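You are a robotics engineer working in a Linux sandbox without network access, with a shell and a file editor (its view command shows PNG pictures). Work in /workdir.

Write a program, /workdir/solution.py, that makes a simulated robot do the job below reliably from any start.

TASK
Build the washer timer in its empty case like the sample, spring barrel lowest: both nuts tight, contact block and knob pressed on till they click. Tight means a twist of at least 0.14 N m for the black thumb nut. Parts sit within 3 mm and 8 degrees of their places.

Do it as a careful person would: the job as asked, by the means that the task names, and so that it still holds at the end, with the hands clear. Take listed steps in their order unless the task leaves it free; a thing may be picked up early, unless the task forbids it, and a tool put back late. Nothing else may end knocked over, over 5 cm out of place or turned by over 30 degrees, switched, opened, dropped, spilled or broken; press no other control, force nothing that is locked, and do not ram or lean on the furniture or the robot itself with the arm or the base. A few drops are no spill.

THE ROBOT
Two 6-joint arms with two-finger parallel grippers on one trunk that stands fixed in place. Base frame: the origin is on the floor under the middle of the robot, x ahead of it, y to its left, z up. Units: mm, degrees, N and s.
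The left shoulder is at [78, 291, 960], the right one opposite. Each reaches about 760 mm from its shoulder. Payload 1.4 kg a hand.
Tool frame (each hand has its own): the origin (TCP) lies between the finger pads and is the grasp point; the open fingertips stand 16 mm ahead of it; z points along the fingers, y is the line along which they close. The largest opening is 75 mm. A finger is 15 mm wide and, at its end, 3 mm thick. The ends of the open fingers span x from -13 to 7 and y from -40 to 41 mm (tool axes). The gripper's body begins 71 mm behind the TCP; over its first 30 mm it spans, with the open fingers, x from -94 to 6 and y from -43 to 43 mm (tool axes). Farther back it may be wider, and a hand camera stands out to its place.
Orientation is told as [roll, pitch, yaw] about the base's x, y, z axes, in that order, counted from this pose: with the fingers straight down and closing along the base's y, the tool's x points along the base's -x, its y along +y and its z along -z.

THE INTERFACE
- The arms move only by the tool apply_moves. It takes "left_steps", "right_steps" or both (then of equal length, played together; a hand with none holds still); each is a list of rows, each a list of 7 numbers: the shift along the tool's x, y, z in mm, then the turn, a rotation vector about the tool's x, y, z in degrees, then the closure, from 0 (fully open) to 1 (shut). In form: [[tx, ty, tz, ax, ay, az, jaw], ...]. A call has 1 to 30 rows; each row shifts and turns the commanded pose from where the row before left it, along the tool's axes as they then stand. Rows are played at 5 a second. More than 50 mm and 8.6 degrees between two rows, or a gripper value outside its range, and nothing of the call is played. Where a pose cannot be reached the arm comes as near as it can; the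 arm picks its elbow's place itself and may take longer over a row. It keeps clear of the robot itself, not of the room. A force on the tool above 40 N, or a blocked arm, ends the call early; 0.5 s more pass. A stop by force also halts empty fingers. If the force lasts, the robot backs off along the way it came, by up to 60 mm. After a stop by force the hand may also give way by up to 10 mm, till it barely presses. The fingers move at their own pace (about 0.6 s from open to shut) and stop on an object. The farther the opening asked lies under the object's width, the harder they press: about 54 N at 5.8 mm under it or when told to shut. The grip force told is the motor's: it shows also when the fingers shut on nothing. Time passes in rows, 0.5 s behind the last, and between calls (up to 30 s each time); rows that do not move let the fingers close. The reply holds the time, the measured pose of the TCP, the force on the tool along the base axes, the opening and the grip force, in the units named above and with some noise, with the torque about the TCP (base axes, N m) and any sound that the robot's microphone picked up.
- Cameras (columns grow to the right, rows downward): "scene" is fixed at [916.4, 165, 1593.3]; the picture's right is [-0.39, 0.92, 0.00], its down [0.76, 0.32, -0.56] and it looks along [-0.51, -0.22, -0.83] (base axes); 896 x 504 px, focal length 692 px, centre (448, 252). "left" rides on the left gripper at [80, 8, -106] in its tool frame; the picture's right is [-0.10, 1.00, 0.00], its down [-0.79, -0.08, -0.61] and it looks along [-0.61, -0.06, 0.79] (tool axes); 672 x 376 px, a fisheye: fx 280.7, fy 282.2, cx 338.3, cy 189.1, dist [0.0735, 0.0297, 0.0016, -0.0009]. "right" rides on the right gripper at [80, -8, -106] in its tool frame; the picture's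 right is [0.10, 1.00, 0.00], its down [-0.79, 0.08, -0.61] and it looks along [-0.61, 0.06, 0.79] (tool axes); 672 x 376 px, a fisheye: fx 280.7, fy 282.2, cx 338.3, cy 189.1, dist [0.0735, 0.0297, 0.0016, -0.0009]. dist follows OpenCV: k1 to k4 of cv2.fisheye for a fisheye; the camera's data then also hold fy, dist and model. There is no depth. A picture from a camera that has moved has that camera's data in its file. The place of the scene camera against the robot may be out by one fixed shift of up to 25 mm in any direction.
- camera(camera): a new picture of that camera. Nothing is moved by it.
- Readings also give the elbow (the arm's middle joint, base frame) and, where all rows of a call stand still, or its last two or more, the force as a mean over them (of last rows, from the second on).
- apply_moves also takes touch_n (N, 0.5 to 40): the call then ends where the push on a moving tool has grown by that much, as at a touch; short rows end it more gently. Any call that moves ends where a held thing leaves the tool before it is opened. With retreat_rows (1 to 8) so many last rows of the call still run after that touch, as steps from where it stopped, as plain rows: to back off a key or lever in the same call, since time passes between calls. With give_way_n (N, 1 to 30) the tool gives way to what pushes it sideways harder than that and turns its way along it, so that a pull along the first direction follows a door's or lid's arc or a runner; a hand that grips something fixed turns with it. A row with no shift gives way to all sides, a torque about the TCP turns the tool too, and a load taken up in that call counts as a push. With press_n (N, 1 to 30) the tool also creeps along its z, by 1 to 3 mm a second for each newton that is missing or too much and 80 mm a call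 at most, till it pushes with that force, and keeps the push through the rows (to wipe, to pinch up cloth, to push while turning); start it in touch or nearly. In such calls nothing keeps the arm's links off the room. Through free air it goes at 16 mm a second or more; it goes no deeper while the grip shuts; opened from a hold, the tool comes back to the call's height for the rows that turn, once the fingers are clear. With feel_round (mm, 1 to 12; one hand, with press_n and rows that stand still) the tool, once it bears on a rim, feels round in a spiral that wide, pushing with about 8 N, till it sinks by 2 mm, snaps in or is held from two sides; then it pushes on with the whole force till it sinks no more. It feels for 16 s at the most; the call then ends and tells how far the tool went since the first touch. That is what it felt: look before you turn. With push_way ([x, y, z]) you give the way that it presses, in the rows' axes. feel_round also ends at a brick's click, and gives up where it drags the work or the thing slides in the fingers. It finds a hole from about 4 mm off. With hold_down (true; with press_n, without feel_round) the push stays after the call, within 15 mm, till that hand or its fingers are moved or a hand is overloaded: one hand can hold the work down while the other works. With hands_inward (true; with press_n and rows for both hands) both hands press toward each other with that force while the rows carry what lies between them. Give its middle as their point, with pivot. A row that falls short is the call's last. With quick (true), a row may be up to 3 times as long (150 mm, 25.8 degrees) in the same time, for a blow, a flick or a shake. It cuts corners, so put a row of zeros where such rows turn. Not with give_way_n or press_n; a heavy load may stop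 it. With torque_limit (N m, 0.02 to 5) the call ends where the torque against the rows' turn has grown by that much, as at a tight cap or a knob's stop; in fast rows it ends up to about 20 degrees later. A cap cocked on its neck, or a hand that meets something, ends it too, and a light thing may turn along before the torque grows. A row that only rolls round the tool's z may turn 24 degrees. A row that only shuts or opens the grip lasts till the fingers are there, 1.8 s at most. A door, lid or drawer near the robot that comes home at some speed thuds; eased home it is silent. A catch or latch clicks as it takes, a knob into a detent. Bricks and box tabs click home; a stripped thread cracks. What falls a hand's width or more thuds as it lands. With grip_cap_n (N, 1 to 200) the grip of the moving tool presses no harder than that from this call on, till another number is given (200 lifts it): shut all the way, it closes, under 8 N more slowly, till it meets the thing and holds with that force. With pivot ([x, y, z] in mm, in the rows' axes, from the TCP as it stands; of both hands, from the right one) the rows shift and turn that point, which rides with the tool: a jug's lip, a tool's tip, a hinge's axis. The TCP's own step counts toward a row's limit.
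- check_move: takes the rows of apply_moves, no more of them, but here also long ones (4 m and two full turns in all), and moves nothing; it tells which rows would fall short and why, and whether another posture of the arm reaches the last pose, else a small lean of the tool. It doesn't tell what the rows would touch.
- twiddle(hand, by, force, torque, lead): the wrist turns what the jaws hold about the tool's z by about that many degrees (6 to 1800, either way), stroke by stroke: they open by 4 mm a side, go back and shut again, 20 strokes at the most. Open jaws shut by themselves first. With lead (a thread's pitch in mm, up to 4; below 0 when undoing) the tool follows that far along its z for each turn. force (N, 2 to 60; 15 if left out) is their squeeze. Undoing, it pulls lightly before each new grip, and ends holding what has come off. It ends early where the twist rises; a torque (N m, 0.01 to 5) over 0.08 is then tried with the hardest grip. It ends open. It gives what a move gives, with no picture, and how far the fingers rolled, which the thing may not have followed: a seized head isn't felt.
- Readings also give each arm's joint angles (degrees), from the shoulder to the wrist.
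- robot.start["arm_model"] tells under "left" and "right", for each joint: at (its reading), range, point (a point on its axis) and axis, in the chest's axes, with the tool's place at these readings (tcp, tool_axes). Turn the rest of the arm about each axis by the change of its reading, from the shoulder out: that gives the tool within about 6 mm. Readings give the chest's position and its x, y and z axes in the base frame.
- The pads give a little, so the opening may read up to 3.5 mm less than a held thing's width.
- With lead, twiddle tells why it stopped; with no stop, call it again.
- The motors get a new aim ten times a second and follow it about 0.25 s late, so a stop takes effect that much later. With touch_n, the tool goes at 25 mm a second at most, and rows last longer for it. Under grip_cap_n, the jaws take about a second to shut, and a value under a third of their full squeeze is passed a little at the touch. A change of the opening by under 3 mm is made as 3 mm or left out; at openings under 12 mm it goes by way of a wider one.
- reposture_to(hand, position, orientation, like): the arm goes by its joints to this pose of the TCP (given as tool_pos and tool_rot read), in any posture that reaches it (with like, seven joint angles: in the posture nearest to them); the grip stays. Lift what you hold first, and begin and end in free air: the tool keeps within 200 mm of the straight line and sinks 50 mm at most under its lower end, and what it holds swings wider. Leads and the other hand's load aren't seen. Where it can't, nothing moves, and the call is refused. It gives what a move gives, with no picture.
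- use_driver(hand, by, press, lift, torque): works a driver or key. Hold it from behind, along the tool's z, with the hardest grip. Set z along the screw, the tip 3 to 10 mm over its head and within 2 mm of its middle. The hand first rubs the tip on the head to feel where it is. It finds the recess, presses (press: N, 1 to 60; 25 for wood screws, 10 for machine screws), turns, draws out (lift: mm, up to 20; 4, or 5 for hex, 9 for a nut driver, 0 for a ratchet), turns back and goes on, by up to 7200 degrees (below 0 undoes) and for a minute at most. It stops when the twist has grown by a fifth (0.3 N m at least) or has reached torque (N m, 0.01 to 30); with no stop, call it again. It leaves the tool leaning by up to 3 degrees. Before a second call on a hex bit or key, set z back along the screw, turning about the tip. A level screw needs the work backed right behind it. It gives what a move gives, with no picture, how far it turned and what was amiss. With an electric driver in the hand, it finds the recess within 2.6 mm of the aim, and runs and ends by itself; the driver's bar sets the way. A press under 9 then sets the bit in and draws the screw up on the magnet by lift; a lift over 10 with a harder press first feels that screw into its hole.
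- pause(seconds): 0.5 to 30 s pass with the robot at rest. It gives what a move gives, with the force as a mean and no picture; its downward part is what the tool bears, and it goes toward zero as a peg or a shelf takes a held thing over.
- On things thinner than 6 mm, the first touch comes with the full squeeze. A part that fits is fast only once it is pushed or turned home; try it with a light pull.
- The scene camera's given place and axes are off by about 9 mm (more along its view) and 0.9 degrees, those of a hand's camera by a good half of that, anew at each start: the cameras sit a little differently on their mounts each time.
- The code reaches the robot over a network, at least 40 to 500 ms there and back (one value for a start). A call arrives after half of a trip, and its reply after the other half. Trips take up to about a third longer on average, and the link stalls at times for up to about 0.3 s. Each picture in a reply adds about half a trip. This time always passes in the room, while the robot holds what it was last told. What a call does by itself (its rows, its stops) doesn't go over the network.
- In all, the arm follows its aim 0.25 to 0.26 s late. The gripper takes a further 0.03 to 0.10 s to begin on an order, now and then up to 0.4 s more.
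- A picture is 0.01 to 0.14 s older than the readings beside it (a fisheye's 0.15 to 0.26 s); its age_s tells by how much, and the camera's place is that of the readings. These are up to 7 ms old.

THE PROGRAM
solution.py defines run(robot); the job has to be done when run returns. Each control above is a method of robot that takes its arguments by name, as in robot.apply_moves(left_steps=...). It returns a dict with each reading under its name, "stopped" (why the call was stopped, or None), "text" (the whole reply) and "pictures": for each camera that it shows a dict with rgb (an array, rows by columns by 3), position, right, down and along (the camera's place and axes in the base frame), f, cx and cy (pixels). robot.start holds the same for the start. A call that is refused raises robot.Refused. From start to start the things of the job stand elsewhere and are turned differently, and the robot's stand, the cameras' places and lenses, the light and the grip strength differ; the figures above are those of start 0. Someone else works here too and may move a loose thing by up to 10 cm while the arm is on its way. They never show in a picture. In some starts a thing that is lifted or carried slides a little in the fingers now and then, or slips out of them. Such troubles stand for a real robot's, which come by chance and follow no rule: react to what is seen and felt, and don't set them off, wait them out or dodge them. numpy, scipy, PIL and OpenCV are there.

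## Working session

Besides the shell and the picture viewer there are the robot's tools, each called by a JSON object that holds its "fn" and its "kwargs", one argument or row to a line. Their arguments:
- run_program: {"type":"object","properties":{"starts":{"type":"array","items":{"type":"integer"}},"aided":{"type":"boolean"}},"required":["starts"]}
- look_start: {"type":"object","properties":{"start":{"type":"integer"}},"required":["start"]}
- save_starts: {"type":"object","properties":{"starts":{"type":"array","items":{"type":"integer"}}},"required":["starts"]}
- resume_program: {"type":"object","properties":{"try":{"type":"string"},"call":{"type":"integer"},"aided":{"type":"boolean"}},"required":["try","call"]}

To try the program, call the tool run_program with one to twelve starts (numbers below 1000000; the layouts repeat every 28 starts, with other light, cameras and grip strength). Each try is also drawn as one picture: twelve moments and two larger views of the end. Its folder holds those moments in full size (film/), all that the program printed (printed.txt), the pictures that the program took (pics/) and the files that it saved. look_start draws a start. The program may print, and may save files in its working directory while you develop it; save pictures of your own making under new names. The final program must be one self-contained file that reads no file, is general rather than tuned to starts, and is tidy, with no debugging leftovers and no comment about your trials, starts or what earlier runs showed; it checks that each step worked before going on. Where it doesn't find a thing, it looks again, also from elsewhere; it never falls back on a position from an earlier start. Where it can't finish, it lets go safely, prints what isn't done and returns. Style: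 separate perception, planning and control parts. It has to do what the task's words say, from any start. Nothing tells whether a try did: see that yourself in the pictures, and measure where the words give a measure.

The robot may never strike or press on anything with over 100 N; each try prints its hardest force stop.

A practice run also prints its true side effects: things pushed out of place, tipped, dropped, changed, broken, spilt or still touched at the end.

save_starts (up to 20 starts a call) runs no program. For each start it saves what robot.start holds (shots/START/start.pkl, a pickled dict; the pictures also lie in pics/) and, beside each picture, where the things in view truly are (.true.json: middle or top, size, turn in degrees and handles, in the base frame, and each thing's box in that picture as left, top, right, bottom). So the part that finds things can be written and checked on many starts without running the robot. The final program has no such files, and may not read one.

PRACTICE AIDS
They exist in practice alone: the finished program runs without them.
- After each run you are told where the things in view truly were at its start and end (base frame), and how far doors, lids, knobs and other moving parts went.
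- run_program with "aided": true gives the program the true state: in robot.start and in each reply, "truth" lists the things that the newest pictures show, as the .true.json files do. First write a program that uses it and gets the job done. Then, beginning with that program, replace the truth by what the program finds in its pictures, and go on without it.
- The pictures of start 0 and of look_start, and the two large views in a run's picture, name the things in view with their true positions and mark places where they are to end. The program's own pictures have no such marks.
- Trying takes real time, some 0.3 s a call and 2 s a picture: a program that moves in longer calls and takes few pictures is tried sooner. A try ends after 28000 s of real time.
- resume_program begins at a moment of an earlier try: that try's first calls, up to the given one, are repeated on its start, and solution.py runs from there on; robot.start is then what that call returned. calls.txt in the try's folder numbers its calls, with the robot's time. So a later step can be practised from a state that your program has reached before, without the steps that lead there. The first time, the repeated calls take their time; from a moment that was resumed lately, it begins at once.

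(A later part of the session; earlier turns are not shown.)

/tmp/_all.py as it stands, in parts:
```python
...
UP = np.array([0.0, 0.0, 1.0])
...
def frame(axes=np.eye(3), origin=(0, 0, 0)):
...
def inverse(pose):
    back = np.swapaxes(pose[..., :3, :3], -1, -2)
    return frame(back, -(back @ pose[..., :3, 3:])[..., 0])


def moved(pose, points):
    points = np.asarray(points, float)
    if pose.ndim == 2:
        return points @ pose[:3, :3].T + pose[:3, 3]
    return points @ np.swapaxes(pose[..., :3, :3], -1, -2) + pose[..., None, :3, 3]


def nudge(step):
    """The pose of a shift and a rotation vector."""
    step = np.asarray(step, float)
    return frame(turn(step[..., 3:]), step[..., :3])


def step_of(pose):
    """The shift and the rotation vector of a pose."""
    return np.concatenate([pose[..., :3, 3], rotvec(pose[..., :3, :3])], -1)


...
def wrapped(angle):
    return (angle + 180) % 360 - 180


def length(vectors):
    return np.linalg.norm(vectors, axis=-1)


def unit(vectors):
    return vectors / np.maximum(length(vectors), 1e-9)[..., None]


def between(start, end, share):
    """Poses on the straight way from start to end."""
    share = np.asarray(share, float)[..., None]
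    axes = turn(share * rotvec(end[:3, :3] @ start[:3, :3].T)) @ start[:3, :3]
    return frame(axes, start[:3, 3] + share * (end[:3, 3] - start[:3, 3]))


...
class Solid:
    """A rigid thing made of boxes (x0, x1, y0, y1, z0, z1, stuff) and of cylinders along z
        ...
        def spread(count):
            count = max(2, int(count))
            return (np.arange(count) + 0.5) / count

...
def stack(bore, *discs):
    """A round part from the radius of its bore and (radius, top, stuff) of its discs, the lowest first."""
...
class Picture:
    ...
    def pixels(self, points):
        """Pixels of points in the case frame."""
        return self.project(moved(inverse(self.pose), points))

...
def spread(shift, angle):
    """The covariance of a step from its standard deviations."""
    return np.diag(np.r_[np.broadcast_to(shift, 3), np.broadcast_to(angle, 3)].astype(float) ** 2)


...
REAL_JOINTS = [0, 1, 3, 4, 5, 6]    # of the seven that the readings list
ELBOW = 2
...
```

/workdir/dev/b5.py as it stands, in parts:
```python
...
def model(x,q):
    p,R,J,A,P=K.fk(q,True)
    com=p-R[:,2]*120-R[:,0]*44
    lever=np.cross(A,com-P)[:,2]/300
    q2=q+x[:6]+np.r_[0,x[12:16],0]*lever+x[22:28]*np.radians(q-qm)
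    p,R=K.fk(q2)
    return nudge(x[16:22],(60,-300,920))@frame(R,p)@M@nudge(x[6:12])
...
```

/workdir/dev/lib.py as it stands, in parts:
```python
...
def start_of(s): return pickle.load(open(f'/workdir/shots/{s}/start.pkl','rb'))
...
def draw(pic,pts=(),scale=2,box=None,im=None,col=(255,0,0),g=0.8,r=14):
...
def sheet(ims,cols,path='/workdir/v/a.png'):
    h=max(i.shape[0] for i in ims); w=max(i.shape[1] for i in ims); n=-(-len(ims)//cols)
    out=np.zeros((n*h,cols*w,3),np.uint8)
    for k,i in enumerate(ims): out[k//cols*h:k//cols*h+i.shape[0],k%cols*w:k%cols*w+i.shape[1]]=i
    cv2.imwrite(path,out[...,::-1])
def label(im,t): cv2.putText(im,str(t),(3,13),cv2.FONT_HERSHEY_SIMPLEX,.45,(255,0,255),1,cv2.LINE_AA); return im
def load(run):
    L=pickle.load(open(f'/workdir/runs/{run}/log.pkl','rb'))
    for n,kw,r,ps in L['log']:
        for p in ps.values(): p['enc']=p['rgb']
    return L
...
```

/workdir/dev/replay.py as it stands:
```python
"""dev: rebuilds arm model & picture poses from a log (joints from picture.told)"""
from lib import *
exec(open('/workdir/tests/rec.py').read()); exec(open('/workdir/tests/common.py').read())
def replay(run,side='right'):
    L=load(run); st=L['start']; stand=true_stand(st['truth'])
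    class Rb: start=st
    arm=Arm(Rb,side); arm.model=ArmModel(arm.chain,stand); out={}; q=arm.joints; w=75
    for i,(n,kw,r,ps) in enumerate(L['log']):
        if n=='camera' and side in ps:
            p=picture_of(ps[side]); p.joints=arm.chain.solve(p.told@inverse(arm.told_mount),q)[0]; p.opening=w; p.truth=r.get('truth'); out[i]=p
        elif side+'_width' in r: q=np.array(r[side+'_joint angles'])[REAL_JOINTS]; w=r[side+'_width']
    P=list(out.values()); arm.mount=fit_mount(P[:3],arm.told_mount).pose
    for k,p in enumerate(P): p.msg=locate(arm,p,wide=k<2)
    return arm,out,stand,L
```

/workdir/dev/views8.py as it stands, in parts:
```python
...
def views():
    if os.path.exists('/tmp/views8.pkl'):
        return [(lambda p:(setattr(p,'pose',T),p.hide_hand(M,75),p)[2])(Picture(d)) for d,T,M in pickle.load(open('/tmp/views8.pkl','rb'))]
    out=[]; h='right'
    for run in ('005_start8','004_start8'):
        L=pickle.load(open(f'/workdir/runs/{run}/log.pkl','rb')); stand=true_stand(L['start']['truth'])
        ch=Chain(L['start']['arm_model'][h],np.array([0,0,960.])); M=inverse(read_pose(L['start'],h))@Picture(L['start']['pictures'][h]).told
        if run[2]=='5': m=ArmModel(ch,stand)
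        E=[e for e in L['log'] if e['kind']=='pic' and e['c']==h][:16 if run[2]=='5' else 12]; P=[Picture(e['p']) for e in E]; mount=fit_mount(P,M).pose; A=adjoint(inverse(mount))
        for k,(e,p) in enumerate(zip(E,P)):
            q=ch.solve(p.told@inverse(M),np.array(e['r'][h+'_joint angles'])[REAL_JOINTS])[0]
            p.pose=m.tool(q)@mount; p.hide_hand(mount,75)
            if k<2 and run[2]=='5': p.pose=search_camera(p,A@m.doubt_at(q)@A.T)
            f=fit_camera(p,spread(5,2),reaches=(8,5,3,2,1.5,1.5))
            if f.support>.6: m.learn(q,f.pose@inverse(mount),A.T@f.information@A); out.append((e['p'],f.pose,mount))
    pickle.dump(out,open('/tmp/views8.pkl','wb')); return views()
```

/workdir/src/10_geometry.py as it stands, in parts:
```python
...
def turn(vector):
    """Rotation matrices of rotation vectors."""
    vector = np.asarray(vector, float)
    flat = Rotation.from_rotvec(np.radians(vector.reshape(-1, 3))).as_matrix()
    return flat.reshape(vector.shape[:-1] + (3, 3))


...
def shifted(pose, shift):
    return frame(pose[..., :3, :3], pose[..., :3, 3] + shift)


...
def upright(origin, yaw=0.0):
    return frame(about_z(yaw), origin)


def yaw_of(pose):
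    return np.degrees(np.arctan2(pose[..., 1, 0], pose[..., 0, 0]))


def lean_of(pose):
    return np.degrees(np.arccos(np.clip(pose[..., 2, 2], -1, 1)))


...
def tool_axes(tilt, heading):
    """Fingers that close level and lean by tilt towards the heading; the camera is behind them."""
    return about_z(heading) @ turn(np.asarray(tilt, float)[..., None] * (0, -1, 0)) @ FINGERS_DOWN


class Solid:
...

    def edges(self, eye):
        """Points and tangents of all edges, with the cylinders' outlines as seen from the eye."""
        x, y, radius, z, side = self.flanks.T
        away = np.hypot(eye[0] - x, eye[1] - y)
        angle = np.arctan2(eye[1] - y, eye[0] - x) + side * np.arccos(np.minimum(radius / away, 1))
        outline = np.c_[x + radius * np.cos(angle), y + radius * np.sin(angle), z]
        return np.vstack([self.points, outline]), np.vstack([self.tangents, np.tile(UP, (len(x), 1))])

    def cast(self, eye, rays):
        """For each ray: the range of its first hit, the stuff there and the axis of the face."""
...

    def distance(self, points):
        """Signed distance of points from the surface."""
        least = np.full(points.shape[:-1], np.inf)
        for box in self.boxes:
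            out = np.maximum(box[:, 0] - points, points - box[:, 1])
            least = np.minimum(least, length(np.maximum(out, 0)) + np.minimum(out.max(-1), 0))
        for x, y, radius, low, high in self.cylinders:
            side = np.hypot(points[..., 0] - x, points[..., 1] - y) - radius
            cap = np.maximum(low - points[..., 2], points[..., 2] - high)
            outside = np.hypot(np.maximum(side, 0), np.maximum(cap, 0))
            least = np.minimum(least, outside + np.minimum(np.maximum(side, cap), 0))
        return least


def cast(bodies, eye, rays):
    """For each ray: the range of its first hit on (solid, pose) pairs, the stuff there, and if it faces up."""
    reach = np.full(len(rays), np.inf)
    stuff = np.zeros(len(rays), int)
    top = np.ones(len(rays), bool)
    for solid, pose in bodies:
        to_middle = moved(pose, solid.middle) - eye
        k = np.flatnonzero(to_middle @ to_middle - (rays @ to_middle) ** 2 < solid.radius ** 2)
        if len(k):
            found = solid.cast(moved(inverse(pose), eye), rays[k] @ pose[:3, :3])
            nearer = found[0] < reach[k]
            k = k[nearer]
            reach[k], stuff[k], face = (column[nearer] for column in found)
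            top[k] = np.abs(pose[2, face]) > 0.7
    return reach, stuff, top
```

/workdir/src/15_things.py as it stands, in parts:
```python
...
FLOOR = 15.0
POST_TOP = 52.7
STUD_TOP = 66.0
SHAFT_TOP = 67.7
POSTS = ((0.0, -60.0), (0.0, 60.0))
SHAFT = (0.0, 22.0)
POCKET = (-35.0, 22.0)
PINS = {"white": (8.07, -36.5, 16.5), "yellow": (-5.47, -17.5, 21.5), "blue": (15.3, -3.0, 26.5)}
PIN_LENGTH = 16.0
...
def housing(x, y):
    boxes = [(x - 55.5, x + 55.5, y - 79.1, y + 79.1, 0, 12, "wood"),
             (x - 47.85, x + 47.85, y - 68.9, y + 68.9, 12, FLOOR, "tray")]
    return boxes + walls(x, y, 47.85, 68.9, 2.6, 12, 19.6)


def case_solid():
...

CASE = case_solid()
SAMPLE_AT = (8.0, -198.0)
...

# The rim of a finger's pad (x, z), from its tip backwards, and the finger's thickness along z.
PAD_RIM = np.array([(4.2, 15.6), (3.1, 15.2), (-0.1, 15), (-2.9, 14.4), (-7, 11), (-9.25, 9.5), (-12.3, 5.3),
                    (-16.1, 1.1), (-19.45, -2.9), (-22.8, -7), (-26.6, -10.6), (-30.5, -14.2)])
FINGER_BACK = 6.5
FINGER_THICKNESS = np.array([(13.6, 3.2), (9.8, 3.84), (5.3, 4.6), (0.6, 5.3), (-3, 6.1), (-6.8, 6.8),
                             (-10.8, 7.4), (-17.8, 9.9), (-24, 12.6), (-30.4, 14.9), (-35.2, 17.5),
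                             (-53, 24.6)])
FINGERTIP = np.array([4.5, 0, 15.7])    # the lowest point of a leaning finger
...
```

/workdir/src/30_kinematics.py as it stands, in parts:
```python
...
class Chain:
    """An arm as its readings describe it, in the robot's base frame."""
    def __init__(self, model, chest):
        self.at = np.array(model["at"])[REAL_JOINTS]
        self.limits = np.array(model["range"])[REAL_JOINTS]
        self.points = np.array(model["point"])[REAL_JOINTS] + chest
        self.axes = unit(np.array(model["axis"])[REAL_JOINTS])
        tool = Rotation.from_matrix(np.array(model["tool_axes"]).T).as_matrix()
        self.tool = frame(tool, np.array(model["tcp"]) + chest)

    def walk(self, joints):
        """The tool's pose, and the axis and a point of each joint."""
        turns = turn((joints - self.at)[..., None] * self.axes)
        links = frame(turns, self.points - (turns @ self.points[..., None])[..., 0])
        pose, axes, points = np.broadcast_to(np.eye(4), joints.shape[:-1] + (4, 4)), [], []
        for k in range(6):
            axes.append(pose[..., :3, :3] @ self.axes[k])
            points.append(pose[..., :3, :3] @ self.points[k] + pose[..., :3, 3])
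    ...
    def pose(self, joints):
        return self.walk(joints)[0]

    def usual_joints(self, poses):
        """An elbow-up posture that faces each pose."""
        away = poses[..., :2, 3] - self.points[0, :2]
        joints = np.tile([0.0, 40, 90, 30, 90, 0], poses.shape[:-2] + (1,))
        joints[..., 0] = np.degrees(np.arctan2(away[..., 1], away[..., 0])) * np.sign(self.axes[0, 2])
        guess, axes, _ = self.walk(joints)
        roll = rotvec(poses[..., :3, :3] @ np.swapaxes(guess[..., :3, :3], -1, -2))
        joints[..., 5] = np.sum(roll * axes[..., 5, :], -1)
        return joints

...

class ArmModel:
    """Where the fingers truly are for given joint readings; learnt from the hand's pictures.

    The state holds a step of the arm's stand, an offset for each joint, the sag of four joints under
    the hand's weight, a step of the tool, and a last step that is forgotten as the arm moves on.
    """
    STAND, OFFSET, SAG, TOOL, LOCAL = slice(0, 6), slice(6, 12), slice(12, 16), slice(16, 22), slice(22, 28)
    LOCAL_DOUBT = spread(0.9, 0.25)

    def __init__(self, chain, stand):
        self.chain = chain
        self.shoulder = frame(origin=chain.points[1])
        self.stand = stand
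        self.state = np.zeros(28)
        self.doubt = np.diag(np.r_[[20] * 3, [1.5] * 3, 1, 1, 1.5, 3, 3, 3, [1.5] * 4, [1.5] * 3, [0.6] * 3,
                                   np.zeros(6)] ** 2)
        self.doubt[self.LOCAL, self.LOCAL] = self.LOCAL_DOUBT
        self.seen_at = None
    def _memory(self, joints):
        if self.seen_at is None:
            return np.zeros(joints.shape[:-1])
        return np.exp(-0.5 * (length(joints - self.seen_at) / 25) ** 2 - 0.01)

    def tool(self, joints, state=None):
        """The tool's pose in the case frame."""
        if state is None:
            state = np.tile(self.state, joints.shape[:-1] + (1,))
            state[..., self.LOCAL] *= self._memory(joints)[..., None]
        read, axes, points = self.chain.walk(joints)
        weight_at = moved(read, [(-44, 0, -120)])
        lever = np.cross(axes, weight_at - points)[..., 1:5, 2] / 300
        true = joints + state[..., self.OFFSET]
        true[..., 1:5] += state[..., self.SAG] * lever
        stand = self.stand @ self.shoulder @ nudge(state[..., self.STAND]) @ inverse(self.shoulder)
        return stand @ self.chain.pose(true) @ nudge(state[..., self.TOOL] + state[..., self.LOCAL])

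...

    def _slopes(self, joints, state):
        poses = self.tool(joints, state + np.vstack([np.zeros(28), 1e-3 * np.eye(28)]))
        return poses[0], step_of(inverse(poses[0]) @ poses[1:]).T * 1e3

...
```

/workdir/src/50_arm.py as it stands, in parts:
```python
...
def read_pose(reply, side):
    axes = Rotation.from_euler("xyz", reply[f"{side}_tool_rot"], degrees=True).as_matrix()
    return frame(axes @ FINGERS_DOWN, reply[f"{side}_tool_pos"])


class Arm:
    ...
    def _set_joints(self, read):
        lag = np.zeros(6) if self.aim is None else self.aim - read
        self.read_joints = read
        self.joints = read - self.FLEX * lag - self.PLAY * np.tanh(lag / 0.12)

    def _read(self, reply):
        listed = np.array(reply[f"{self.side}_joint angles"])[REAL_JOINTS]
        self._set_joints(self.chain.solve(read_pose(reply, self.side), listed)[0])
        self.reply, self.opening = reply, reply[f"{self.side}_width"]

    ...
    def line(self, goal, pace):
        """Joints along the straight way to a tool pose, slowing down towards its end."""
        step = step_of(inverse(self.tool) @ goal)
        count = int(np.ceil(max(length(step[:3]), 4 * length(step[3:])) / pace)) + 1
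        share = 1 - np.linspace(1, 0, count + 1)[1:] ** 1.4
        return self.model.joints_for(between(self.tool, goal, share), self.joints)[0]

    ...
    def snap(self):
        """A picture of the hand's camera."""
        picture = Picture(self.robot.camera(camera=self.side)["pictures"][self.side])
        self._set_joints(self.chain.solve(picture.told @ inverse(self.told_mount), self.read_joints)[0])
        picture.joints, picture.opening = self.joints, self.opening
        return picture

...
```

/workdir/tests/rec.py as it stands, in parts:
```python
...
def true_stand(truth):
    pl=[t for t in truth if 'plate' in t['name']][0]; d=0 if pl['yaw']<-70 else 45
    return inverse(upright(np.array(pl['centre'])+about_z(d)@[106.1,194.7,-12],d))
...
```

```bash
cd /workdir; git init -q 2>/dev/null; printf 'runs\nshots\npics\nv\nstart0\n*.pkl\n__pycache__\n' > .gitignore; git add -A >/dev/null; git -c user.name=a -c user.email=a@b commit -qm "before planner" ; python3 - <<'E'
p='src/30_kinematics.py'; s=open(p).read()
a=s.index('    def usual_joints'); b=s.index('class ArmModel')
s=s[:a]+'''    def _angles(self, poses):
        """Each joint's angle, counted from a zero of the arm's geometry; NaN out of reach."""
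        roll_axis = poses[..., :3, :3] @ self.roll_axis
        wrist = poses[..., :3, :3] @ self.wrist + poses[..., :3, 3] - self.points[0]
        outward = unit(wrist * (1, 1, 0))
        pitch_axis = np.cross(UP, outward)
        swing_axis = unit(np.cross(pitch_axis, roll_axis))

        def in_plane(vector):
            return np.sum(vector * outward, -1) + 1j * vector[..., 2]

        def about(axis, first, second):
            return np.arctan2(np.sum(axis * np.cross(first, second), -1), np.sum(first * second, -1))

        shoulder, upper, lower, link = self.links
        span = in_plane(wrist) - link * in_plane(swing_axis) - shoulder
        with np.errstate(invalid="ignore"):
            bend = np.arccos((np.abs(span) ** 2 - upper ** 2 - lower ** 2) / (2 * upper * lower))
            rise = np.angle(span) - np.angle(upper + lower * np.exp(-1j * bend))
        return np.degrees(np.stack([
            np.arctan2(outward[..., 1], outward[..., 0]) * np.sign(self.axes[0, 2]), -rise, bend,
            rise - bend - np.angle(in_plane(swing_axis)), about(swing_axis, pitch_axis, roll_axis),
            about(roll_axis, swing_axis, poses[..., :3, 0])], -1))

    def solve(self, poses):
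        """The elbow-up joints for the poses; NaN out of reach."""
        middle = self.limits.mean(1)
        return middle + wrapped(self._angles(poses) - self.zeros - middle)


'''+s[b:]
s=s.replace('''        self.tool = frame(tool, np.array(model["tcp"]) + chest)
''','''        self.tool = frame(tool, np.array(model["tcp"]) + chest)

        wrist = self.points[4] + self.axes[4] * (self.axes[4] @ (self.points[5] - self.points[4]))
        self.wrist, self.roll_axis = moved(inverse(self.tool), wrist), self.axes[5] @ tool
        plane = np.cross(self.axes[1], UP) + 1j * UP
        shoulder, upper, lower, link = np.diff([*self.points[:4], wrist], axis=0) @ plane
        self.links = shoulder, abs(upper), abs(lower), link / (self.axes[4] @ plane)
        self.zeros = self._angles(self.tool) - self.at
''')
a=s.index('    def tool(self, joints, state=None)'); b=s.index('    def _slopes')
s=s[:a]+'''    def _errors(self, joints, state=None):
        """The true stand, what is to be added to the joint readings, and the step of the tool."""
        if state is None:
            state = np.tile(self.state, joints.shape[:-1] + (1,))
            state[..., self.LOCAL] *= self._memory(joints)[..., None]
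        read, axes, points = self.chain.walk(joints)
        weight_at = moved(read, [(-44, 0, -120)])
        offset = state[..., self.OFFSET].copy()
        offset[..., 1:5] += state[..., self.SAG] * np.cross(axes, weight_at - points)[..., 1:5, 2] / 300
        stand = self.stand @ self.shoulder @ nudge(state[..., self.STAND]) @ inverse(self.shoulder)
        return stand, offset, nudge(state[..., self.TOOL] + state[..., self.LOCAL])

    def tool(self, joints, state=None):
        """The tool's pose in the case frame."""
        stand, offset, step = self._errors(joints, state)
        return stand @ self.chain.pose(joints + offset) @ step

    def joints_for(self, poses, rounds=3):
        """The joint readings at which the tool is at the poses; NaN out of reach."""
        joints = self.chain.at
        for _ in range(rounds):
            stand, offset, step = self._errors(np.where(np.isnan(joints), self.STRETCHED, joints))
            joints = self.chain.solve(inverse(stand) @ poses @ inverse(step)) - offset
        return joints

'''+s[b:]
s=s.replace("    LOCAL_DOUBT = spread(0.9, 0.25)\n","    LOCAL_DOUBT = spread(0.9, 0.25)\n    STRETCHED = np.array([0.0, 80, 15, 50, 90, 0])\n")
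open(p,'w').write(s)
E
cd dev; python3 - <<'E'
from lib import *
rng=np.random.default_rng(0)
for s in (0,8,17):
  S=start_of(s)
  for h in ('left','right'):
    c=Chain(S['arm_model'][h],np.array([0,0,960.]))
    q=np.array([20,40,80,30,90,0])+rng.uniform(-1,1,(2000,6))*[50,35,55,50,50,110]
    T=c.pose(q); t=time.time(); q2=c.solve(T); ok=~np.isnan(q2).any(1)&(np.abs(q2-q).max(1)<5)
    print(s,h,ok.mean(),np.abs(q2-q)[ok].max(0),np.abs(step_of(inverse(T[ok])@c.pose(q2[ok]))).max(0),c.links,time.time()-t)
    m=ArmModel(c,np.eye(4)); m.state=rng.normal(size=28)*np.sqrt(np.diag(m.doubt)); T=m.tool(q); t=time.time(); q2=m.joints_for(T); ok=~np.isnan(q2).any(1)&(np.abs(q2-q).max(1)<5)
    print('   ',ok.mean(),np.percentile(np.abs(step_of(inverse(T[ok])@m.tool(q2[ok]))),99,axis=0),time.time()-t)
print(S['arm_model']['left'])
import json
zs=set()
for s in range(28):
    for t in json.load(open(f'/workdir/shots/{s}/pics/000_scene.true.json'))['things']:
        if 'plate' in t['name']: zs.add(tuple(t['foot_top_z']))
        if t['tilt'] not in (0,90) and any(w in t['name'] for w in ['gear','barrel','cam','timer','contact','nut']): print(s,t['name'],t['tilt'],end='; ')
print(zs)
E
```

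```text
0 left 1.0 [0.   0.   0.01 0.01 0.01 0.01] [0.03 0.03 0.01 0.   0.   0.01] (np.complex128(19.99436427621682+40.89999999999998j), np.float64(263.95689881593756), np.float64(252.2180404496628), np.complex128(-0.01076934002118568-73.95546607191591j)) 0.0057561397552490234
    1.0 [0.02 0.02 0.01 0.   0.   0.01] 0.021065950393676758
0 right 1.0 [0.01 0.02 0.04 0.03 0.01 0.01] [0.04 0.03 0.01 0.   0.   0.01] (np.complex128(19.952944641220366+40.89999999999998j), np.float64(263.9846395546394), np.float64(252.27781544078158), np.complex128(0.01352960960875915+73.98651578275357j)) 0.005429267883300781
    1.0 [0.03 0.02 0.01 0.   0.   0.01] 0.018110275268554688
8 left 1.0 [0.01 0.01 0.03 0.02 0.01 0.02] [0.04 0.02 0.02 0.01 0.01 0.01] (np.complex128(19.9999900000075+40.89999999999998j), np.float64(263.9779260437375), np.float64(252.2714716556293), np.complex128(0.05475216752657427-73.96692304516276j)) 0.004900932312011719
    1.0 [0.03 0.03 0.02 0.   0.   0.01] 0.017868757247924805
8 right 1.0 [0.   0.   0.01 0.01 0.   0.  ] [0.01 0.01 0.01 0.   0.   0.  ] (np.complex128(20.01708377490541+40.89999999999998j), np.float64(263.96864909090056), np.float64(252.23944701893944), np.complex128(0.002460053199251782+74.01186498869475j)) 0.004831075668334961
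    1.0 [0.04 0.04 0.02 0.   0.   0.  ] 0.018124818801879883
17 left 1.0 [0.01 0.05 0.09 0.04 0.02 0.04] [0.15 0.1  0.05 0.01 0.01 0.02] (np.complex128(20.0524213508093+40.89999999999998j), np.float64(263.9519651237308), np.float64(252.18994468592973), np.complex128(-0.00042265260537386684-73.99300176030226j)) 0.0048520565032958984
    1.0 [0.13 0.08 0.04 0.01 0.01 0.02] 0.016945600509643555
17 right 1.0 [0.03 0.06 0.13 0.07 0.02 0.02] [0.16 0.1  0.03 0.01 0.01 0.02] (np.complex128(20.01423060873826+40.89999999999998j), np.float64(263.96190947423753), np.float64(252.32443245721728), np.complex128(0.061460715406899666+74.0055707300374j)) 0.0046539306640625
    1.0 [0.14 0.09 0.03 0.01 0.01 0.01] 0.016323566436767578
{'at': [-33.67, 5.8, 0.0, 99.4, 75.39, 90.54, -32.77], 'range': [[-148.0, 173.0], [-88.0, 118.0], [0.0, 0.0], [2.0, 175.0], [-88.0, 88.0], [2.0, 178.0], [-118.0, 118.0]], 'point': [[60.0, 300.0, -40.9], [76.7, 311.1, 0.0], [76.7, 311.1, 0.0], [98.9, 325.9, 262.6], [308.7, 465.7, 256.3], [341.0, 487.1, 181.9], [307.6, 465.3, 147.0]], 'axis': [[0.0, 0.0, -1.0], [-0.5544, 0.8323, 0.0], [0.0, 0.0, 0.0], [-0.5544, 0.8323, 0.0], [-0.5544, 0.8323, 0.0], [0.8322, 0.5543, -0.0104], [0.0139, -0.0021, 0.9999]], 'slides': [False, False, False, False, False, False, False], 'tcp': [261.8, 464.9, 16.6], 'tool_axes': [[-0.9998, -0.0156, 0.0138], [-0.0156, 0.9999, 0.0023], [-0.0139, 0.0021, -0.9999]]}bash: git: command not found
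bash: git: command not found
Traceback (most recent call last):
  File "<stdin>", line 18, in <module>
KeyError: 'tilt'
```

```bash
cd /workdir; mkdir -p bak; cp -r src bak/src_a; python3 - <<'E'
import re
p='src/50_arm.py'; s=open(p).read()
s=s.replace('''        listed = np.array(reply[f"{self.side}_joint angles"])[REAL_JOINTS]
        self._set_joints(self.chain.solve(read_pose(reply, self.side), listed)[0])''','''        self._set_joints(self.chain.solve(read_pose(reply, self.side)))''')
s=s.replace("self.chain.solve(picture.told @ inverse(self.told_mount), self.read_joints)[0]","self.chain.solve(picture.told @ inverse(self.told_mount))")
s=s.replace("between(self.tool, goal, share), self.joints)[0]","between(self.tool, goal, share))")
open(p,'w').write(s)
for p in ('dev/views8.py','dev/replay.py'):
    s=open(p).read()
    s=s.replace("ch.solve(p.told@inverse(M),np.array(e['r'][h+'_joint angles'])[REAL_JOINTS])[0]","ch.solve(p.told@inverse(M))").replace("arm.chain.solve(p.told@inverse(arm.told_mount),q)[0]","arm.chain.solve(p.told@inverse(arm.told_mount))")
    open(p,'w').write(s)
E
cd dev; cat > c7.py <<'E'
from views8 import *
V=views()
sign=Solid([(63,66,-238,-158,72,100,'yellow'),(66,69,-201,-195,-3,100,'tray')])
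st=Solid([(-131,-81,-238,-232,0,10,'wood'),(-131,-81,-158,-152,0,10,'wood'),(-110,-102,-232,-158,0,4,'wood')])
ims=[]
for k,c,R in ((20,(65,-198,70),70),(23,(65,-198,70),70),(16,(65,-198,70),70),(21,(-106,-195,10),75),(24,(-106,-195,10),75),(11,(-106,-195,10),75)):
    p=V[k]; c=np.array(c,float); u=p.pixels(c[None])[0]; r=R*281/length(p.pose[:3,3]-c)
    im=draw(p,p.pixels(np.vstack([sign.points,st.points])),260/r,(u[0]-r,u[1]-r,u[0]+r,u[1]+r)); ims.append(label(np.ascontiguousarray(im[::-1,::-1]),k))
sheet(ims,3)
import json
zs=set()
for s in range(28):
    for t in json.load(open(f'/workdir/shots/{s}/pics/000_scene.true.json'))['things']:
        if 'plate' in t['name']: zs.add(tuple(t['foot_top_z']))
        if t.get('tilt',0) not in (0,90) and any(w in t['name'] for w in ['gear','barrel','cam','timer','contact','nut']): print(s,t['name'],t['tilt'],end='; ')
print(zs)
E
python3 c7.py
```

```text
1 blue gear 6; 2 timer knob 8; 4 white gear 10; 7 white gear 7; 11 contact block 88; 12 brass gear 4; 12 black thumb nut 17; 13 yellow gear 8; 14 blue gear 6; 18 brass gear 6; 23 contact block 100; {(748.0, 752.0)}
```

View /workdir/v/a.png

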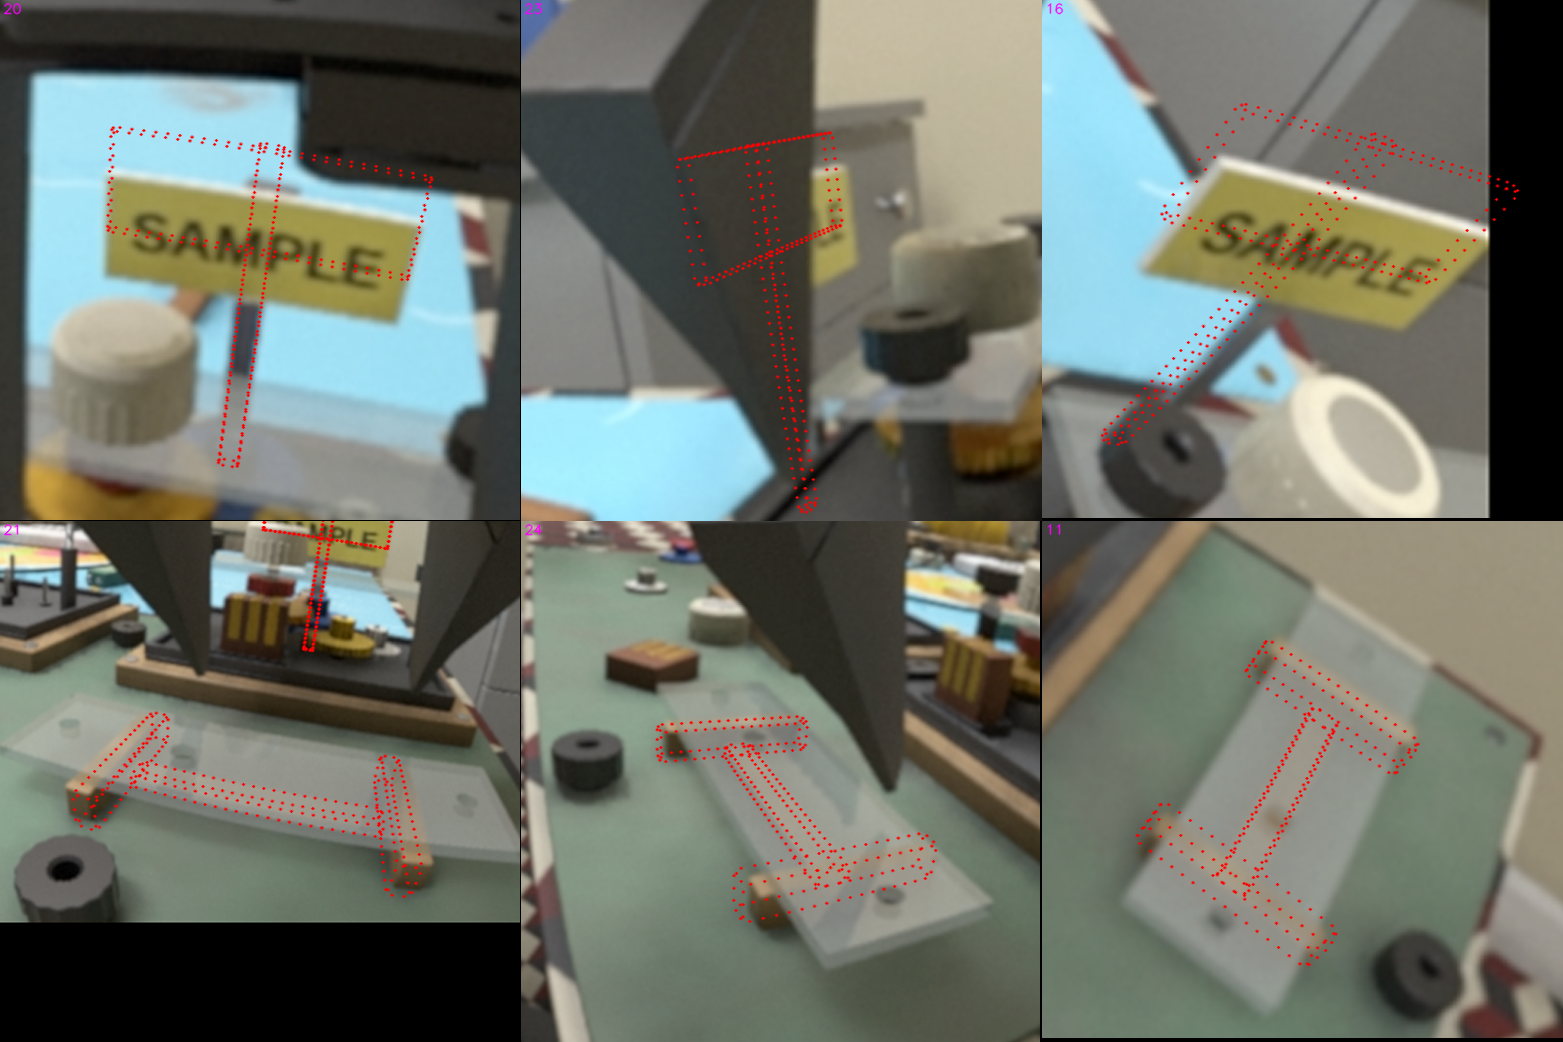

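```bash
cd /workdir; python3 - <<'E'
p='src/10_geometry.py'; s=open(p).read()
s=s.replace('''    def edges(self, eye):''','''    def hulls(self):
        """The corner points of each box and cylinder."""
        ring = np.exp(1j * np.linspace(0, 2 * np.pi, 16, endpoint=False))
        hulls = [np.stack(np.meshgrid(*box), -1).reshape(-1, 3) for box in self.boxes]
        for x, y, radius, *ends in self.cylinders:
            hulls.append(np.array([(x + p.real, y + p.imag, z) for p in radius * ring for z in ends]))
        return hulls

    def edges(self, eye):''')
a=s.index('\n    def distance(self, points)'); b=s.index('\n\ndef cast(bodies')
s=s[:a]+s[b:]
open(p,'w').write(s)

p='src/15_things.py'; s=open(p).read()
a=s.index('CASE = case_solid()'); b=s.index("# The rim of a finger's pad")
s=s[:a]+'''HERE = np.eye(4)
CASE = case_solid()
SAMPLE_AT = (8.0, -197.6)
MAT_EDGES = np.array([(-166.7, 75.5), (-295.2, 289.7)])
TABLE = -3.0
BENCH = Solid([(*MAT_EDGES.ravel(), TABLE, 0, "mat")] + housing(*SAMPLE_AT))
SIGN = Solid([(54, 64, -238, -158, 64, 95, "unknown"), (56, 66, -202, -194, 0, 95, "unknown")])
PLATE_AT = (-106.1, -194.7, 10.0)
TRESTLE = Solid([(-24, 24, y - 3.5, y + 3.5, -10, 0, "wood") for y in (-40, 40)])


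def ground_at(points):
    """The height of the mat or the table under points."""
    inside = (points[..., :2] > MAT_EDGES[:, 0]) & (points[..., :2] < MAT_EDGES[:, 1])
    return np.where(inside.all(-1), 0, TABLE)


'''+s[b:]
s+='''

def hand_points(opening):
    """Points over the fingers and, with some room to spare, over the gripper, its camera and the wrist."""
    points = []
    for z in (15.7, 14.4, *np.arange(12, -30, -3), *np.arange(-32, -72, -6)):
        front = np.interp(-z, [*-PAD_RIM[:, 1], 72], [*PAD_RIM[:, 0], -85])
        thickness = np.interp(-z, -FINGER_THICKNESS[:, 0], FINGER_THICKNESS[:, 1])
        for x in np.linspace(front, FINGER_BACK, int(min(2 + (FINGER_BACK - front) / 4, 9))):
            points += [(x, side * (opening / 2 + out), z) for side in (-1, 1) for out in (0, thickness)]
    points += [(x, y, -68) for x in np.linspace(-98, 10, 9) for y in np.linspace(-48, 48, 7)]
    ball = unit(np.array([(x, y, z) for x in (0, 1, 2) for y in (-2, -1, 0, 1, 2) for z in (-2, -1, 1, 2)]))
    for centre, radius in (((80, 0, -106), 27), ((20, 0, -130), 35), ((-44, 0, -190), 55)):
        points += list(centre + radius * ball)
    return np.array(points)


# ======================================================================================
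# The parts and the ways to hold them
# ======================================================================================

@dataclass(eq=False)
class Part:
    """A part of the timer. Its frame lies in the middle of its underside as it is built in."""
    name: str
    solid: Solid
    seat: np.ndarray        # its pose when built in
    entry: float            # how far over its seat it meets its pin, stud, shaft or pocket
    width: float            # between the fingers
    grips: np.ndarray       # tool poses in its frame
    round: bool = True
    ledge: bool = False     # the fingertips are set down beside what they grip
    teeth: float = 0.0      # their depth
    pose: np.ndarray = None
    built_in: bool = False

    def __post_init__(self):
        self.corners = np.vstack(self.solid.hulls())


def stack(bore, *discs):
    """A round solid from the radius of its bore and (radius, top, stuff) of its discs, the lowest first."""
    lows = [0] + [top for _, top, _ in discs]
    cylinders = [(0, 0, radius, low, top, stuff) for (radius, top, stuff), low in zip(discs, lows)]
    if bore:
        cylinders.append((0, 0, bore, lows[-1] - 0.1, lows[-1] + 0.02, "bore"))
    return Solid(cylinders=cylinders, spacing=1.5)


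TILTS = np.arange(-10.0, 46, 5)


def pinches(tip, tilts=TILTS):
    """Tool poses whose pads shut on the z axis with the fingertips at that height."""
    axes = tool_axes(tilts, 0.0)
    return frame(axes, np.c_[0.11 * tilts - 4.4, 0 * tilts, tip + 0 * tilts] - axes @ FINGERTIP)


def round_part(name, solid, place, peg_top, width, tip, **more):
    return Part(name, solid, upright(place), peg_top - place[2], width, pinches(tip), **more)


def gear(colour, radius):
    solid = stack(1.65, (radius, 4, colour), (6.37, 14, colour))
    return round_part(f"{colour} gear", solid, PINS[colour], PINS[colour][2] + PIN_LENGTH, 13, 5.5, teeth=2.2)


def contact_block():
    boxes = [(-6, 6, -14, 14, 0, 30, "brown")]
    for y in (-8.5, 0, 8.5):
        boxes += [(-6.3, -5.9, y - 2.3, y + 2.3, 10, 30.3, "brass"), (-6.3, 6, y - 2.3, y + 2.3, 29.9, 30.3, "brass")]
    axes = np.concatenate([tool_axes(np.arange(-140.0, 141, 5), heading) for heading in (0.0, 180.0)])
    grips = frame(axes, (-2, 0, 19) - axes @ (0.5, 0, 9.5))
    return Part("contact block", Solid(boxes, spacing=1.5), upright((*POCKET, FLOOR)), 5.8, 28, grips, round=False)


def top_plate():
    holes = [(x, y, radius, 3.9, 4.02, "bore") for (x, y), radius in zip((*POSTS, SHAFT), (3.05, 3.05, 3.5))]
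    solid = Solid([(-20, 20, -71, 71, 0, 4, "clear")], holes, spacing=1.5)
    grips = [upright((0, y, 0), heading + skew) @ pinches(-2.5) for heading in (-90, 90)
             for y, skew in ((-20, 0), (0, 0), (20, 0), (60, 0), (60, -15), (60, 15))]
    return Part("top plate", solid, upright((0, 0, POST_TOP)), SHAFT_TOP - POST_TOP, 40, np.concatenate(grips),
                round=False, ledge=True)


def timer_parts():
    """All parts in the order of building."""
    barrel = stack(3.5, (18.6, 12, "grey"), (7.2, 17, "grey"))
    brass = stack(3.7, (23, 4, "brass"), (7.4, 10, "brass"))
    nut = stack(3.3, (10, 12, "black"))
    knob = stack(0, (15.6, 16.5, "cream"), (13.6, 18.6, "cream"))
    return [round_part("spring barrel", barrel, (*SHAFT, FLOOR), SHAFT_TOP, 14.5, 12.2, ledge=True),
            gear("white", 13.95), gear("yellow", 16.95), gear("blue", 18.95),
            round_part("brass gear", brass, (*SHAFT, 32), SHAFT_TOP, 15, 4.2, ledge=True, teeth=2.2),
            round_part("switch cam", stack(3.5, (11.5, 8, "red")), (*SHAFT, 42), SHAFT_TOP, 25, 1.5, teeth=4),
            contact_block(), top_plate(),
            *(round_part("thumb nut", nut, (*post, PLATE_TOP), STUD_TOP, 20, 3) for post in POSTS),
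            round_part("knob", knob, (*SHAFT, PLATE_TOP + 1), SHAFT_TOP, 32, 8)]


SAMPLE_PARTS = [(part.solid, shifted(part.seat, (*SAMPLE_AT, 0))) for part in timer_parts()] + [(SIGN, HERE)]
'''
s=s.replace("STUD_TOP = 66.0","PLATE_TOP = 56.7\nSTUD_TOP = 66.0")
open(p,'w').write(s)
E
cat > src/35_planning.py <<'E'
# ======================================================================================
# Planning: room for the hand, grips and routes
# ======================================================================================

class Relief:
    """The heights of the things on the table, each widened by several margins."""
    MARGINS = (1.5, 3, 5, 8, 22)
    CRAMP = np.array([np.inf, 5, 2, 0.7, 0, 0])     # the cost of keeping only so many of the margins
    CORNER, SIZE = np.array([-400, -500]), np.array([700, 1200])
    CLUTTER = Solid([(130, 300, -500, 700, 0, 35, "unknown")])

    def __init__(self, bodies, spared=None):
        """spared is the middle and the radius of a circle that is left out."""
        height = np.full(self.SIZE[::-1], -20, np.float32)
        hulls = [moved(pose, hull) for solid, pose in (*bodies, (self.CLUTTER, HERE)) for hull in solid.hulls()]
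        for hull in sorted(hulls, key=lambda points: points[:, 2].max()):
            if hull[:, 2].max() > 0.5:
                cv2.fillConvexPoly(height, cv2.convexHull(self._cells(hull)), float(hull[:, 2].max()))
        if spared is not None:
            cv2.circle(height, self._cells(spared[0]).tolist(), int(spared[1]), -20, -1)
        discs = (cv2.getStructuringElement(cv2.MORPH_ELLIPSE, (2 * int(m) + 1,) * 2) for m in self.MARGINS)
        self.layers = np.stack([cv2.dilate(height, disc) for disc in discs], -1)

    def _cells(self, points):
        return np.clip(np.round(points[..., :2]) - self.CORNER, 0, self.SIZE - 1).astype(np.int32)

    def depths(self, points):
        """How deep a set of points lies in the things, for each margin."""
        cells = self._cells(points)
        return (self.layers[cells[..., 1], cells[..., 0]] - points[..., 2:].astype(np.float32)).max(-2)

    def cramp(self, points):
        return self.CRAMP[(self.depths(points) < -1).sum(-1)]

    def rise(self, points):
        """How far a set of points has to be raised to move sideways freely."""
        return self.depths(points)[..., -1] + 8


def strain(model, tools):
    """The cost of the arm's posture at tool poses; inf where it cannot or should not go."""
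    joints = model.joints_for(tools, rounds=2)
    elbow = joints[..., ELBOW] + min(model.state[model.OFFSET][ELBOW], 0)
    spare = np.minimum(joints - model.chain.limits[:, 0], model.chain.limits[:, 1] - joints).min(-1)
    outriggers = moved(inverse(model.stand) @ tools, [(80, 0, -106), (-44, 0, -166), (-94, 0, -90)])
    off_trunk = (outriggers[..., 0] > 165).all(-1)
    cost = (np.maximum(48 - elbow, 0) / 10) ** 2 + (np.maximum(15 - spare, 0) / 8) ** 2
    cost += ((joints[..., 4] - 90) / 50) ** 2
    return np.where((elbow > 28) & (elbow < 150) & (spare > 5) & off_trunk, cost, np.inf)


def above_ground(tools, hand):
    """The tool poses, raised where the hand would reach into the mat or the table."""
    lowest = (tools[..., 2:3, :3] @ hand.T).min((-1, -2)) + tools[..., 2, 3]
    return shifted(tools, np.maximum(ground_at(tools[..., :3, 3]) + 0.2 - lowest, 0)[..., None] * UP)


def pose_costs(model, tools, hand, relief, least_rise=30):
    """What it costs to bring the hand down to each tool pose; inf where that cannot be done."""
    flat = tools.reshape(-1, 4, 4)
    costs = np.full(len(flat), np.inf)
    steep = np.flatnonzero(flat[:, 2, 2] < -0.6)
    for k in np.array_split(steep, len(steep) // 600 + 1):
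        low = above_ground(flat[k], hand)
        cost = strain(model, low) + np.where(low[:, 2, 3] - flat[k, 2, 3] < 3.5, 0, np.inf)
        k, low, cost = (column[np.isfinite(cost)] for column in (k, low, cost))
        if len(k):
            points = moved(low, hand)
            high = shifted(low, np.maximum(relief.rise(points), least_rise)[:, None] * UP)
            tilt = np.degrees(np.arcsin(-low[:, 2, 0]))
            costs[k] = np.maximum(cost, strain(model, high)) + relief.cramp(points) + ((tilt - 10) / 28) ** 2
    return costs.reshape(tools.shape[:-2])


@dataclass
class Transfer:
    """One arm takes a part with one grip and puts it somewhere."""
    side: str
    grip: np.ndarray        # the tool in the part's frame
    start: np.ndarray       # the part's poses
    end: np.ndarray
    final: bool             # the end is the part's seat
    cost: float             # of the whole route


ALL_ROUND = upright(np.zeros(3), np.arange(0.0, 360, 10))
LYING = frame(turn((0, 90, 0)), (-15, 0, 6))        # the contact block with its strips up
LEANING = frame(turn((0, 7, 0)), (0, 0, 0.7))       # the same, about to tip onto its foot
TRANSFER_COST = 3.0
FINGER_ROOM = 12.0      # how much wider than a part the fingers open around it


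def resting_places(part, relief):
    """Poses in which a part can be put down on the mat between two transfers."""
    grid = np.stack(np.meshgrid(np.arange(-140.0, 50, 10), np.arange(-130.0, 270, 10), 0.0), -1).reshape(-1, 3)
    ring = 24 * ALL_ROUND[::3, :3, 0]
    spots = []
    for spot in grid[relief.depths(grid[:, None] + ring)[:, -1] < 0]:
        if all(length(spot - other) > 45 for other in spots):
            spots.append(spot)
    spots = upright(np.reshape(spots, (-1, 3)))
    if part.round:
        return spots
    stances = [LYING, LEANING] if part.name == "contact block" else [HERE]
    places = (spots[:, None, None] @ ALL_ROUND[::2, None] @ np.array(stances)).reshape(-1, 4, 4)
    outline = moved(places, part.solid.points[::4])
    return places[(relief.depths(outline)[:, 3] < 0) & (ground_at(outline) == 0).all(-1)]


def plan_transfer(part, models, relief, shunned=()):
    """The first transfer of the cheapest route of a part to its seat; None if there is no route.

    models holds the ArmModel of each side; shunned lists earlier transfers that went wrong.
    """
    hand = hand_points(part.width + FINGER_ROOM)
    turns = ALL_ROUND if part.round else HERE[None]
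    sides = list(models)

    def costs_at(places):
        tools = places[:, None, None] @ turns[:, None] @ part.grips
        return np.stack([pose_costs(models[side], tools, hand, relief) for side in sides], 1)

    places = np.array([part.pose, part.seat])
    costs = costs_at(places)    # by place, side, turn and grip
    if not part.round:
        off_middle = length(part.grips[:, :2, 3]) / 30
        costs[1] += off_middle ** 2 + np.where(np.abs(part.grips[:, :2, 1]).max(1) > 0.99, 0, np.inf)
    for transfer in shunned:
        for place, failed in enumerate((transfer.start, transfer.end)):
            off = step_of(inverse(failed @ transfer.grip) @ places[place] @ turns[:, None] @ part.grips)
            costs[place, sides.index(transfer.side)] += 3 * np.exp(-(length(off) / 25) ** 2)
    if min(lean_of(part.pose), abs(lean_of(part.pose) - 90)) > 3.5:
        direct = np.inf
    else:
        direct = costs.min(2).sum(0).min()
    if direct > TRANSFER_COST + 2:
        rests = resting_places(part, relief)
        rests = rests[length(step_of(inverse(part.pose) @ rests)) > 15]
        places, costs = np.concatenate([places, rests]), np.concatenate([costs, costs_at(rests)])

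    best = costs.min(2)
    to_go = np.where(np.arange(len(places)) == 1, 0, np.inf)
    for _ in range(3):
        onward = (best + to_go[:, None, None]).min(0)
        to_go = np.minimum(to_go, (best + onward).min((1, 2)) + TRANSFER_COST)
    totals = best[0] + best + to_go[:, None, None] + TRANSFER_COST
    totals[0], totals[1] = np.inf, totals[1] + (0 if np.isfinite(direct) else np.inf)
    if not np.isfinite(totals.min()):
        return None
    place, side, grip = np.unravel_index(totals.argmin(), totals.shape)
    start, end = (places[k] @ turns[costs[k, side, :, grip].argmin()] for k in (0, place))
    return Transfer(sides[side], part.grips[grip], start, end, place == 1, totals.min())
E
cat > dev/plans.py <<'E'
from lib import *
exec(open('/workdir/tests/rec.py').read())
def things(s):
    t={}
    for c in ['scene','left','right']:
        for th in json.load(open(f'/workdir/shots/{s}/pics/000_{c}.true.json'))['things']: t[(th['name'],tuple(th['centre']))]=th
    return list(t.values())
def true_parts(truth,stand):
    parts=timer_parts(); nuts=0
    for p in parts:
        ts=[t for t in truth if p.name in t['name']]; k=0
        if p.name=='thumb nut': k=nuts; nuts+=1
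        if k>=len(ts): continue
        t=ts[k]; c=np.array(t['centre']); p.tilt=t.get('tilt',0)
        if p.name=='contact block': p.pose=stand@upright([*c[:2],c[2]-6],t['yaw']+BY)@LYING
        elif p.name=='top plate': p.pose=stand@upright([*c[:2],t['foot_top_z'][0]],t['yaw']+90)
        else: p.pose=stand@upright([*c[:2],t['foot_top_z'][0]],t['yaw'])
    return parts
BY=-90
def bodies(parts,skip=None): return [(CASE,HERE),(BENCH,HERE),*SAMPLE_PARTS,(TRESTLE,upright(PLATE_AT))]+[(p.solid,p.pose) for p in parts if p is not skip and p.pose is not None]
def desc(T): return f'{np.degrees(np.arcsin(-T[2,0])):.0f}/{np.degrees(np.arctan2(T[1,1],T[0,1]))-90:.0f}'
if __name__=='__main__':
  for s in map(int,sys.argv[1:]):
    S=start_of(s); truth=things(s); stand=true_stand(truth); parts=true_parts(truth,stand)
    models={h:ArmModel(Chain(S['arm_model'][h],np.array([0,0,960.])),stand) for h in ('left','right')}
    out=[]; t0=time.time()
    for p in parts:
        if p.pose is None: out.append(p.name[:5]+' ?'); p.pose=p.seat; continue
        o=p.name[:5]
        for n in range(5):
            rel=Relief(bodies(parts,p),(p.seat[:3,3],p.width/2-1) if p.round else None); tr=plan_transfer(p,models,rel)
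            if tr is None: o+=' NONE'; break
            o+=f' {tr.side[0].upper()}{tr.cost:.0f}'+(f'[{desc(tr.start@tr.grip)}>{desc(tr.end@tr.grip)}]' if not p.round or tr.final else '')+(f'y{tr.grip[1,3]:.0f}' if 'plate' in p.name else '')
            p.pose=tr.end if abs(lean_of(tr.end)-7)>1 else upright(tr.end[:3,3]*(1,1,0),yaw_of(tr.end))
            if tr.final: break
        p.pose=p.seat; out.append(o)
    print(s,inverse(stand)[:2,3].round(),f'{time.time()-t0:.0f}s',' | '.join(out),flush=True)
E
cd dev; python3 plans.py 0 5 8 17 21
```

```text
0 [588. -34.] 8s sprin R4[30/18>30/-10] | white R8[40/18>40/-60] | yello R5[35/16>35/-20] | blue  R8[45/10>45/30] | brass R4[30/-9>30/-20] | switc R4[30/2>30/-10] | conta L12[10/-114>10/-100] R9[-40/80>50/0] | top p NONE | thumb R5[35/-23>35/-20] | thumb R6[35/-69>35/-10] | knob R4[30/-4>30/-40]
5 [624.  72.] 7s sprin L4[30/-110>30/-70] | white L7[40/-64>40/-70] | yello L7[35/-72>35/-70] | blue  L7[35/-79>35/-70] | brass L4[30/-56>30/-70] | switc NONE | conta L12[10/-46>10/-80] R9[-40/-260>50/0] | top p NONE | thumb L7[45/-65>45/-70] | thumb L4[25/-72>25/-60] | knob L4[30/-15>30/-70]
8 [ 392. -290.] 10s sprin R3[10/62>10/20] | white R4[10/26>10/-260] | yello R4[10/2>10/-100] | blue  R4[10/42>10/-100] | brass R3[10/23>10/-10] | switc R3[10/48>10/10] | conta R13[10/41>10/40] R10[-30/40>53/20] R3[10/20>10/0] | top p R3[10/-90>10/-90]y2 | thumb R3[10/-111>10/-10] | thumb R8[20/-90>20/10] | knob R3[10/12>10/40]
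17 [492. -90.] 5s sprin R3[10/22>10/20] | white R4[10/40>10/-260] | yello L5[35/1>35/-20] | blue  R4[25/48>25/40] | brass L4[25/-30>25/-50] | switc L4[25/-22>25/-40] | conta L11[40/-31>-43/-120] R3[10/60>10/0] | top p R3[10/90>10/90]y-2 | thumb R3[10/36>10/20] | thumb R3[15/47>15/30] | knob L4[25/-11>25/-40]
21 [ 342. -390.] 7s sprin R3[10/27>10/-30] | white R4[20/7>20/-100] | yello R4[10/19>10/-90] | blue  R4[10/72>10/-90] | brass R3[10/56>10/-10] | switc R3[5/-79>5/-10] | conta R14[10/-218>10/40] R11[-40/40>43/20] R3[10/20>10/0] | top p R3[10/-90>10/-90]y2 | thumb NONE | thumb R3[10/3>10/-10] | knob R3[10/39>10/-40]
```

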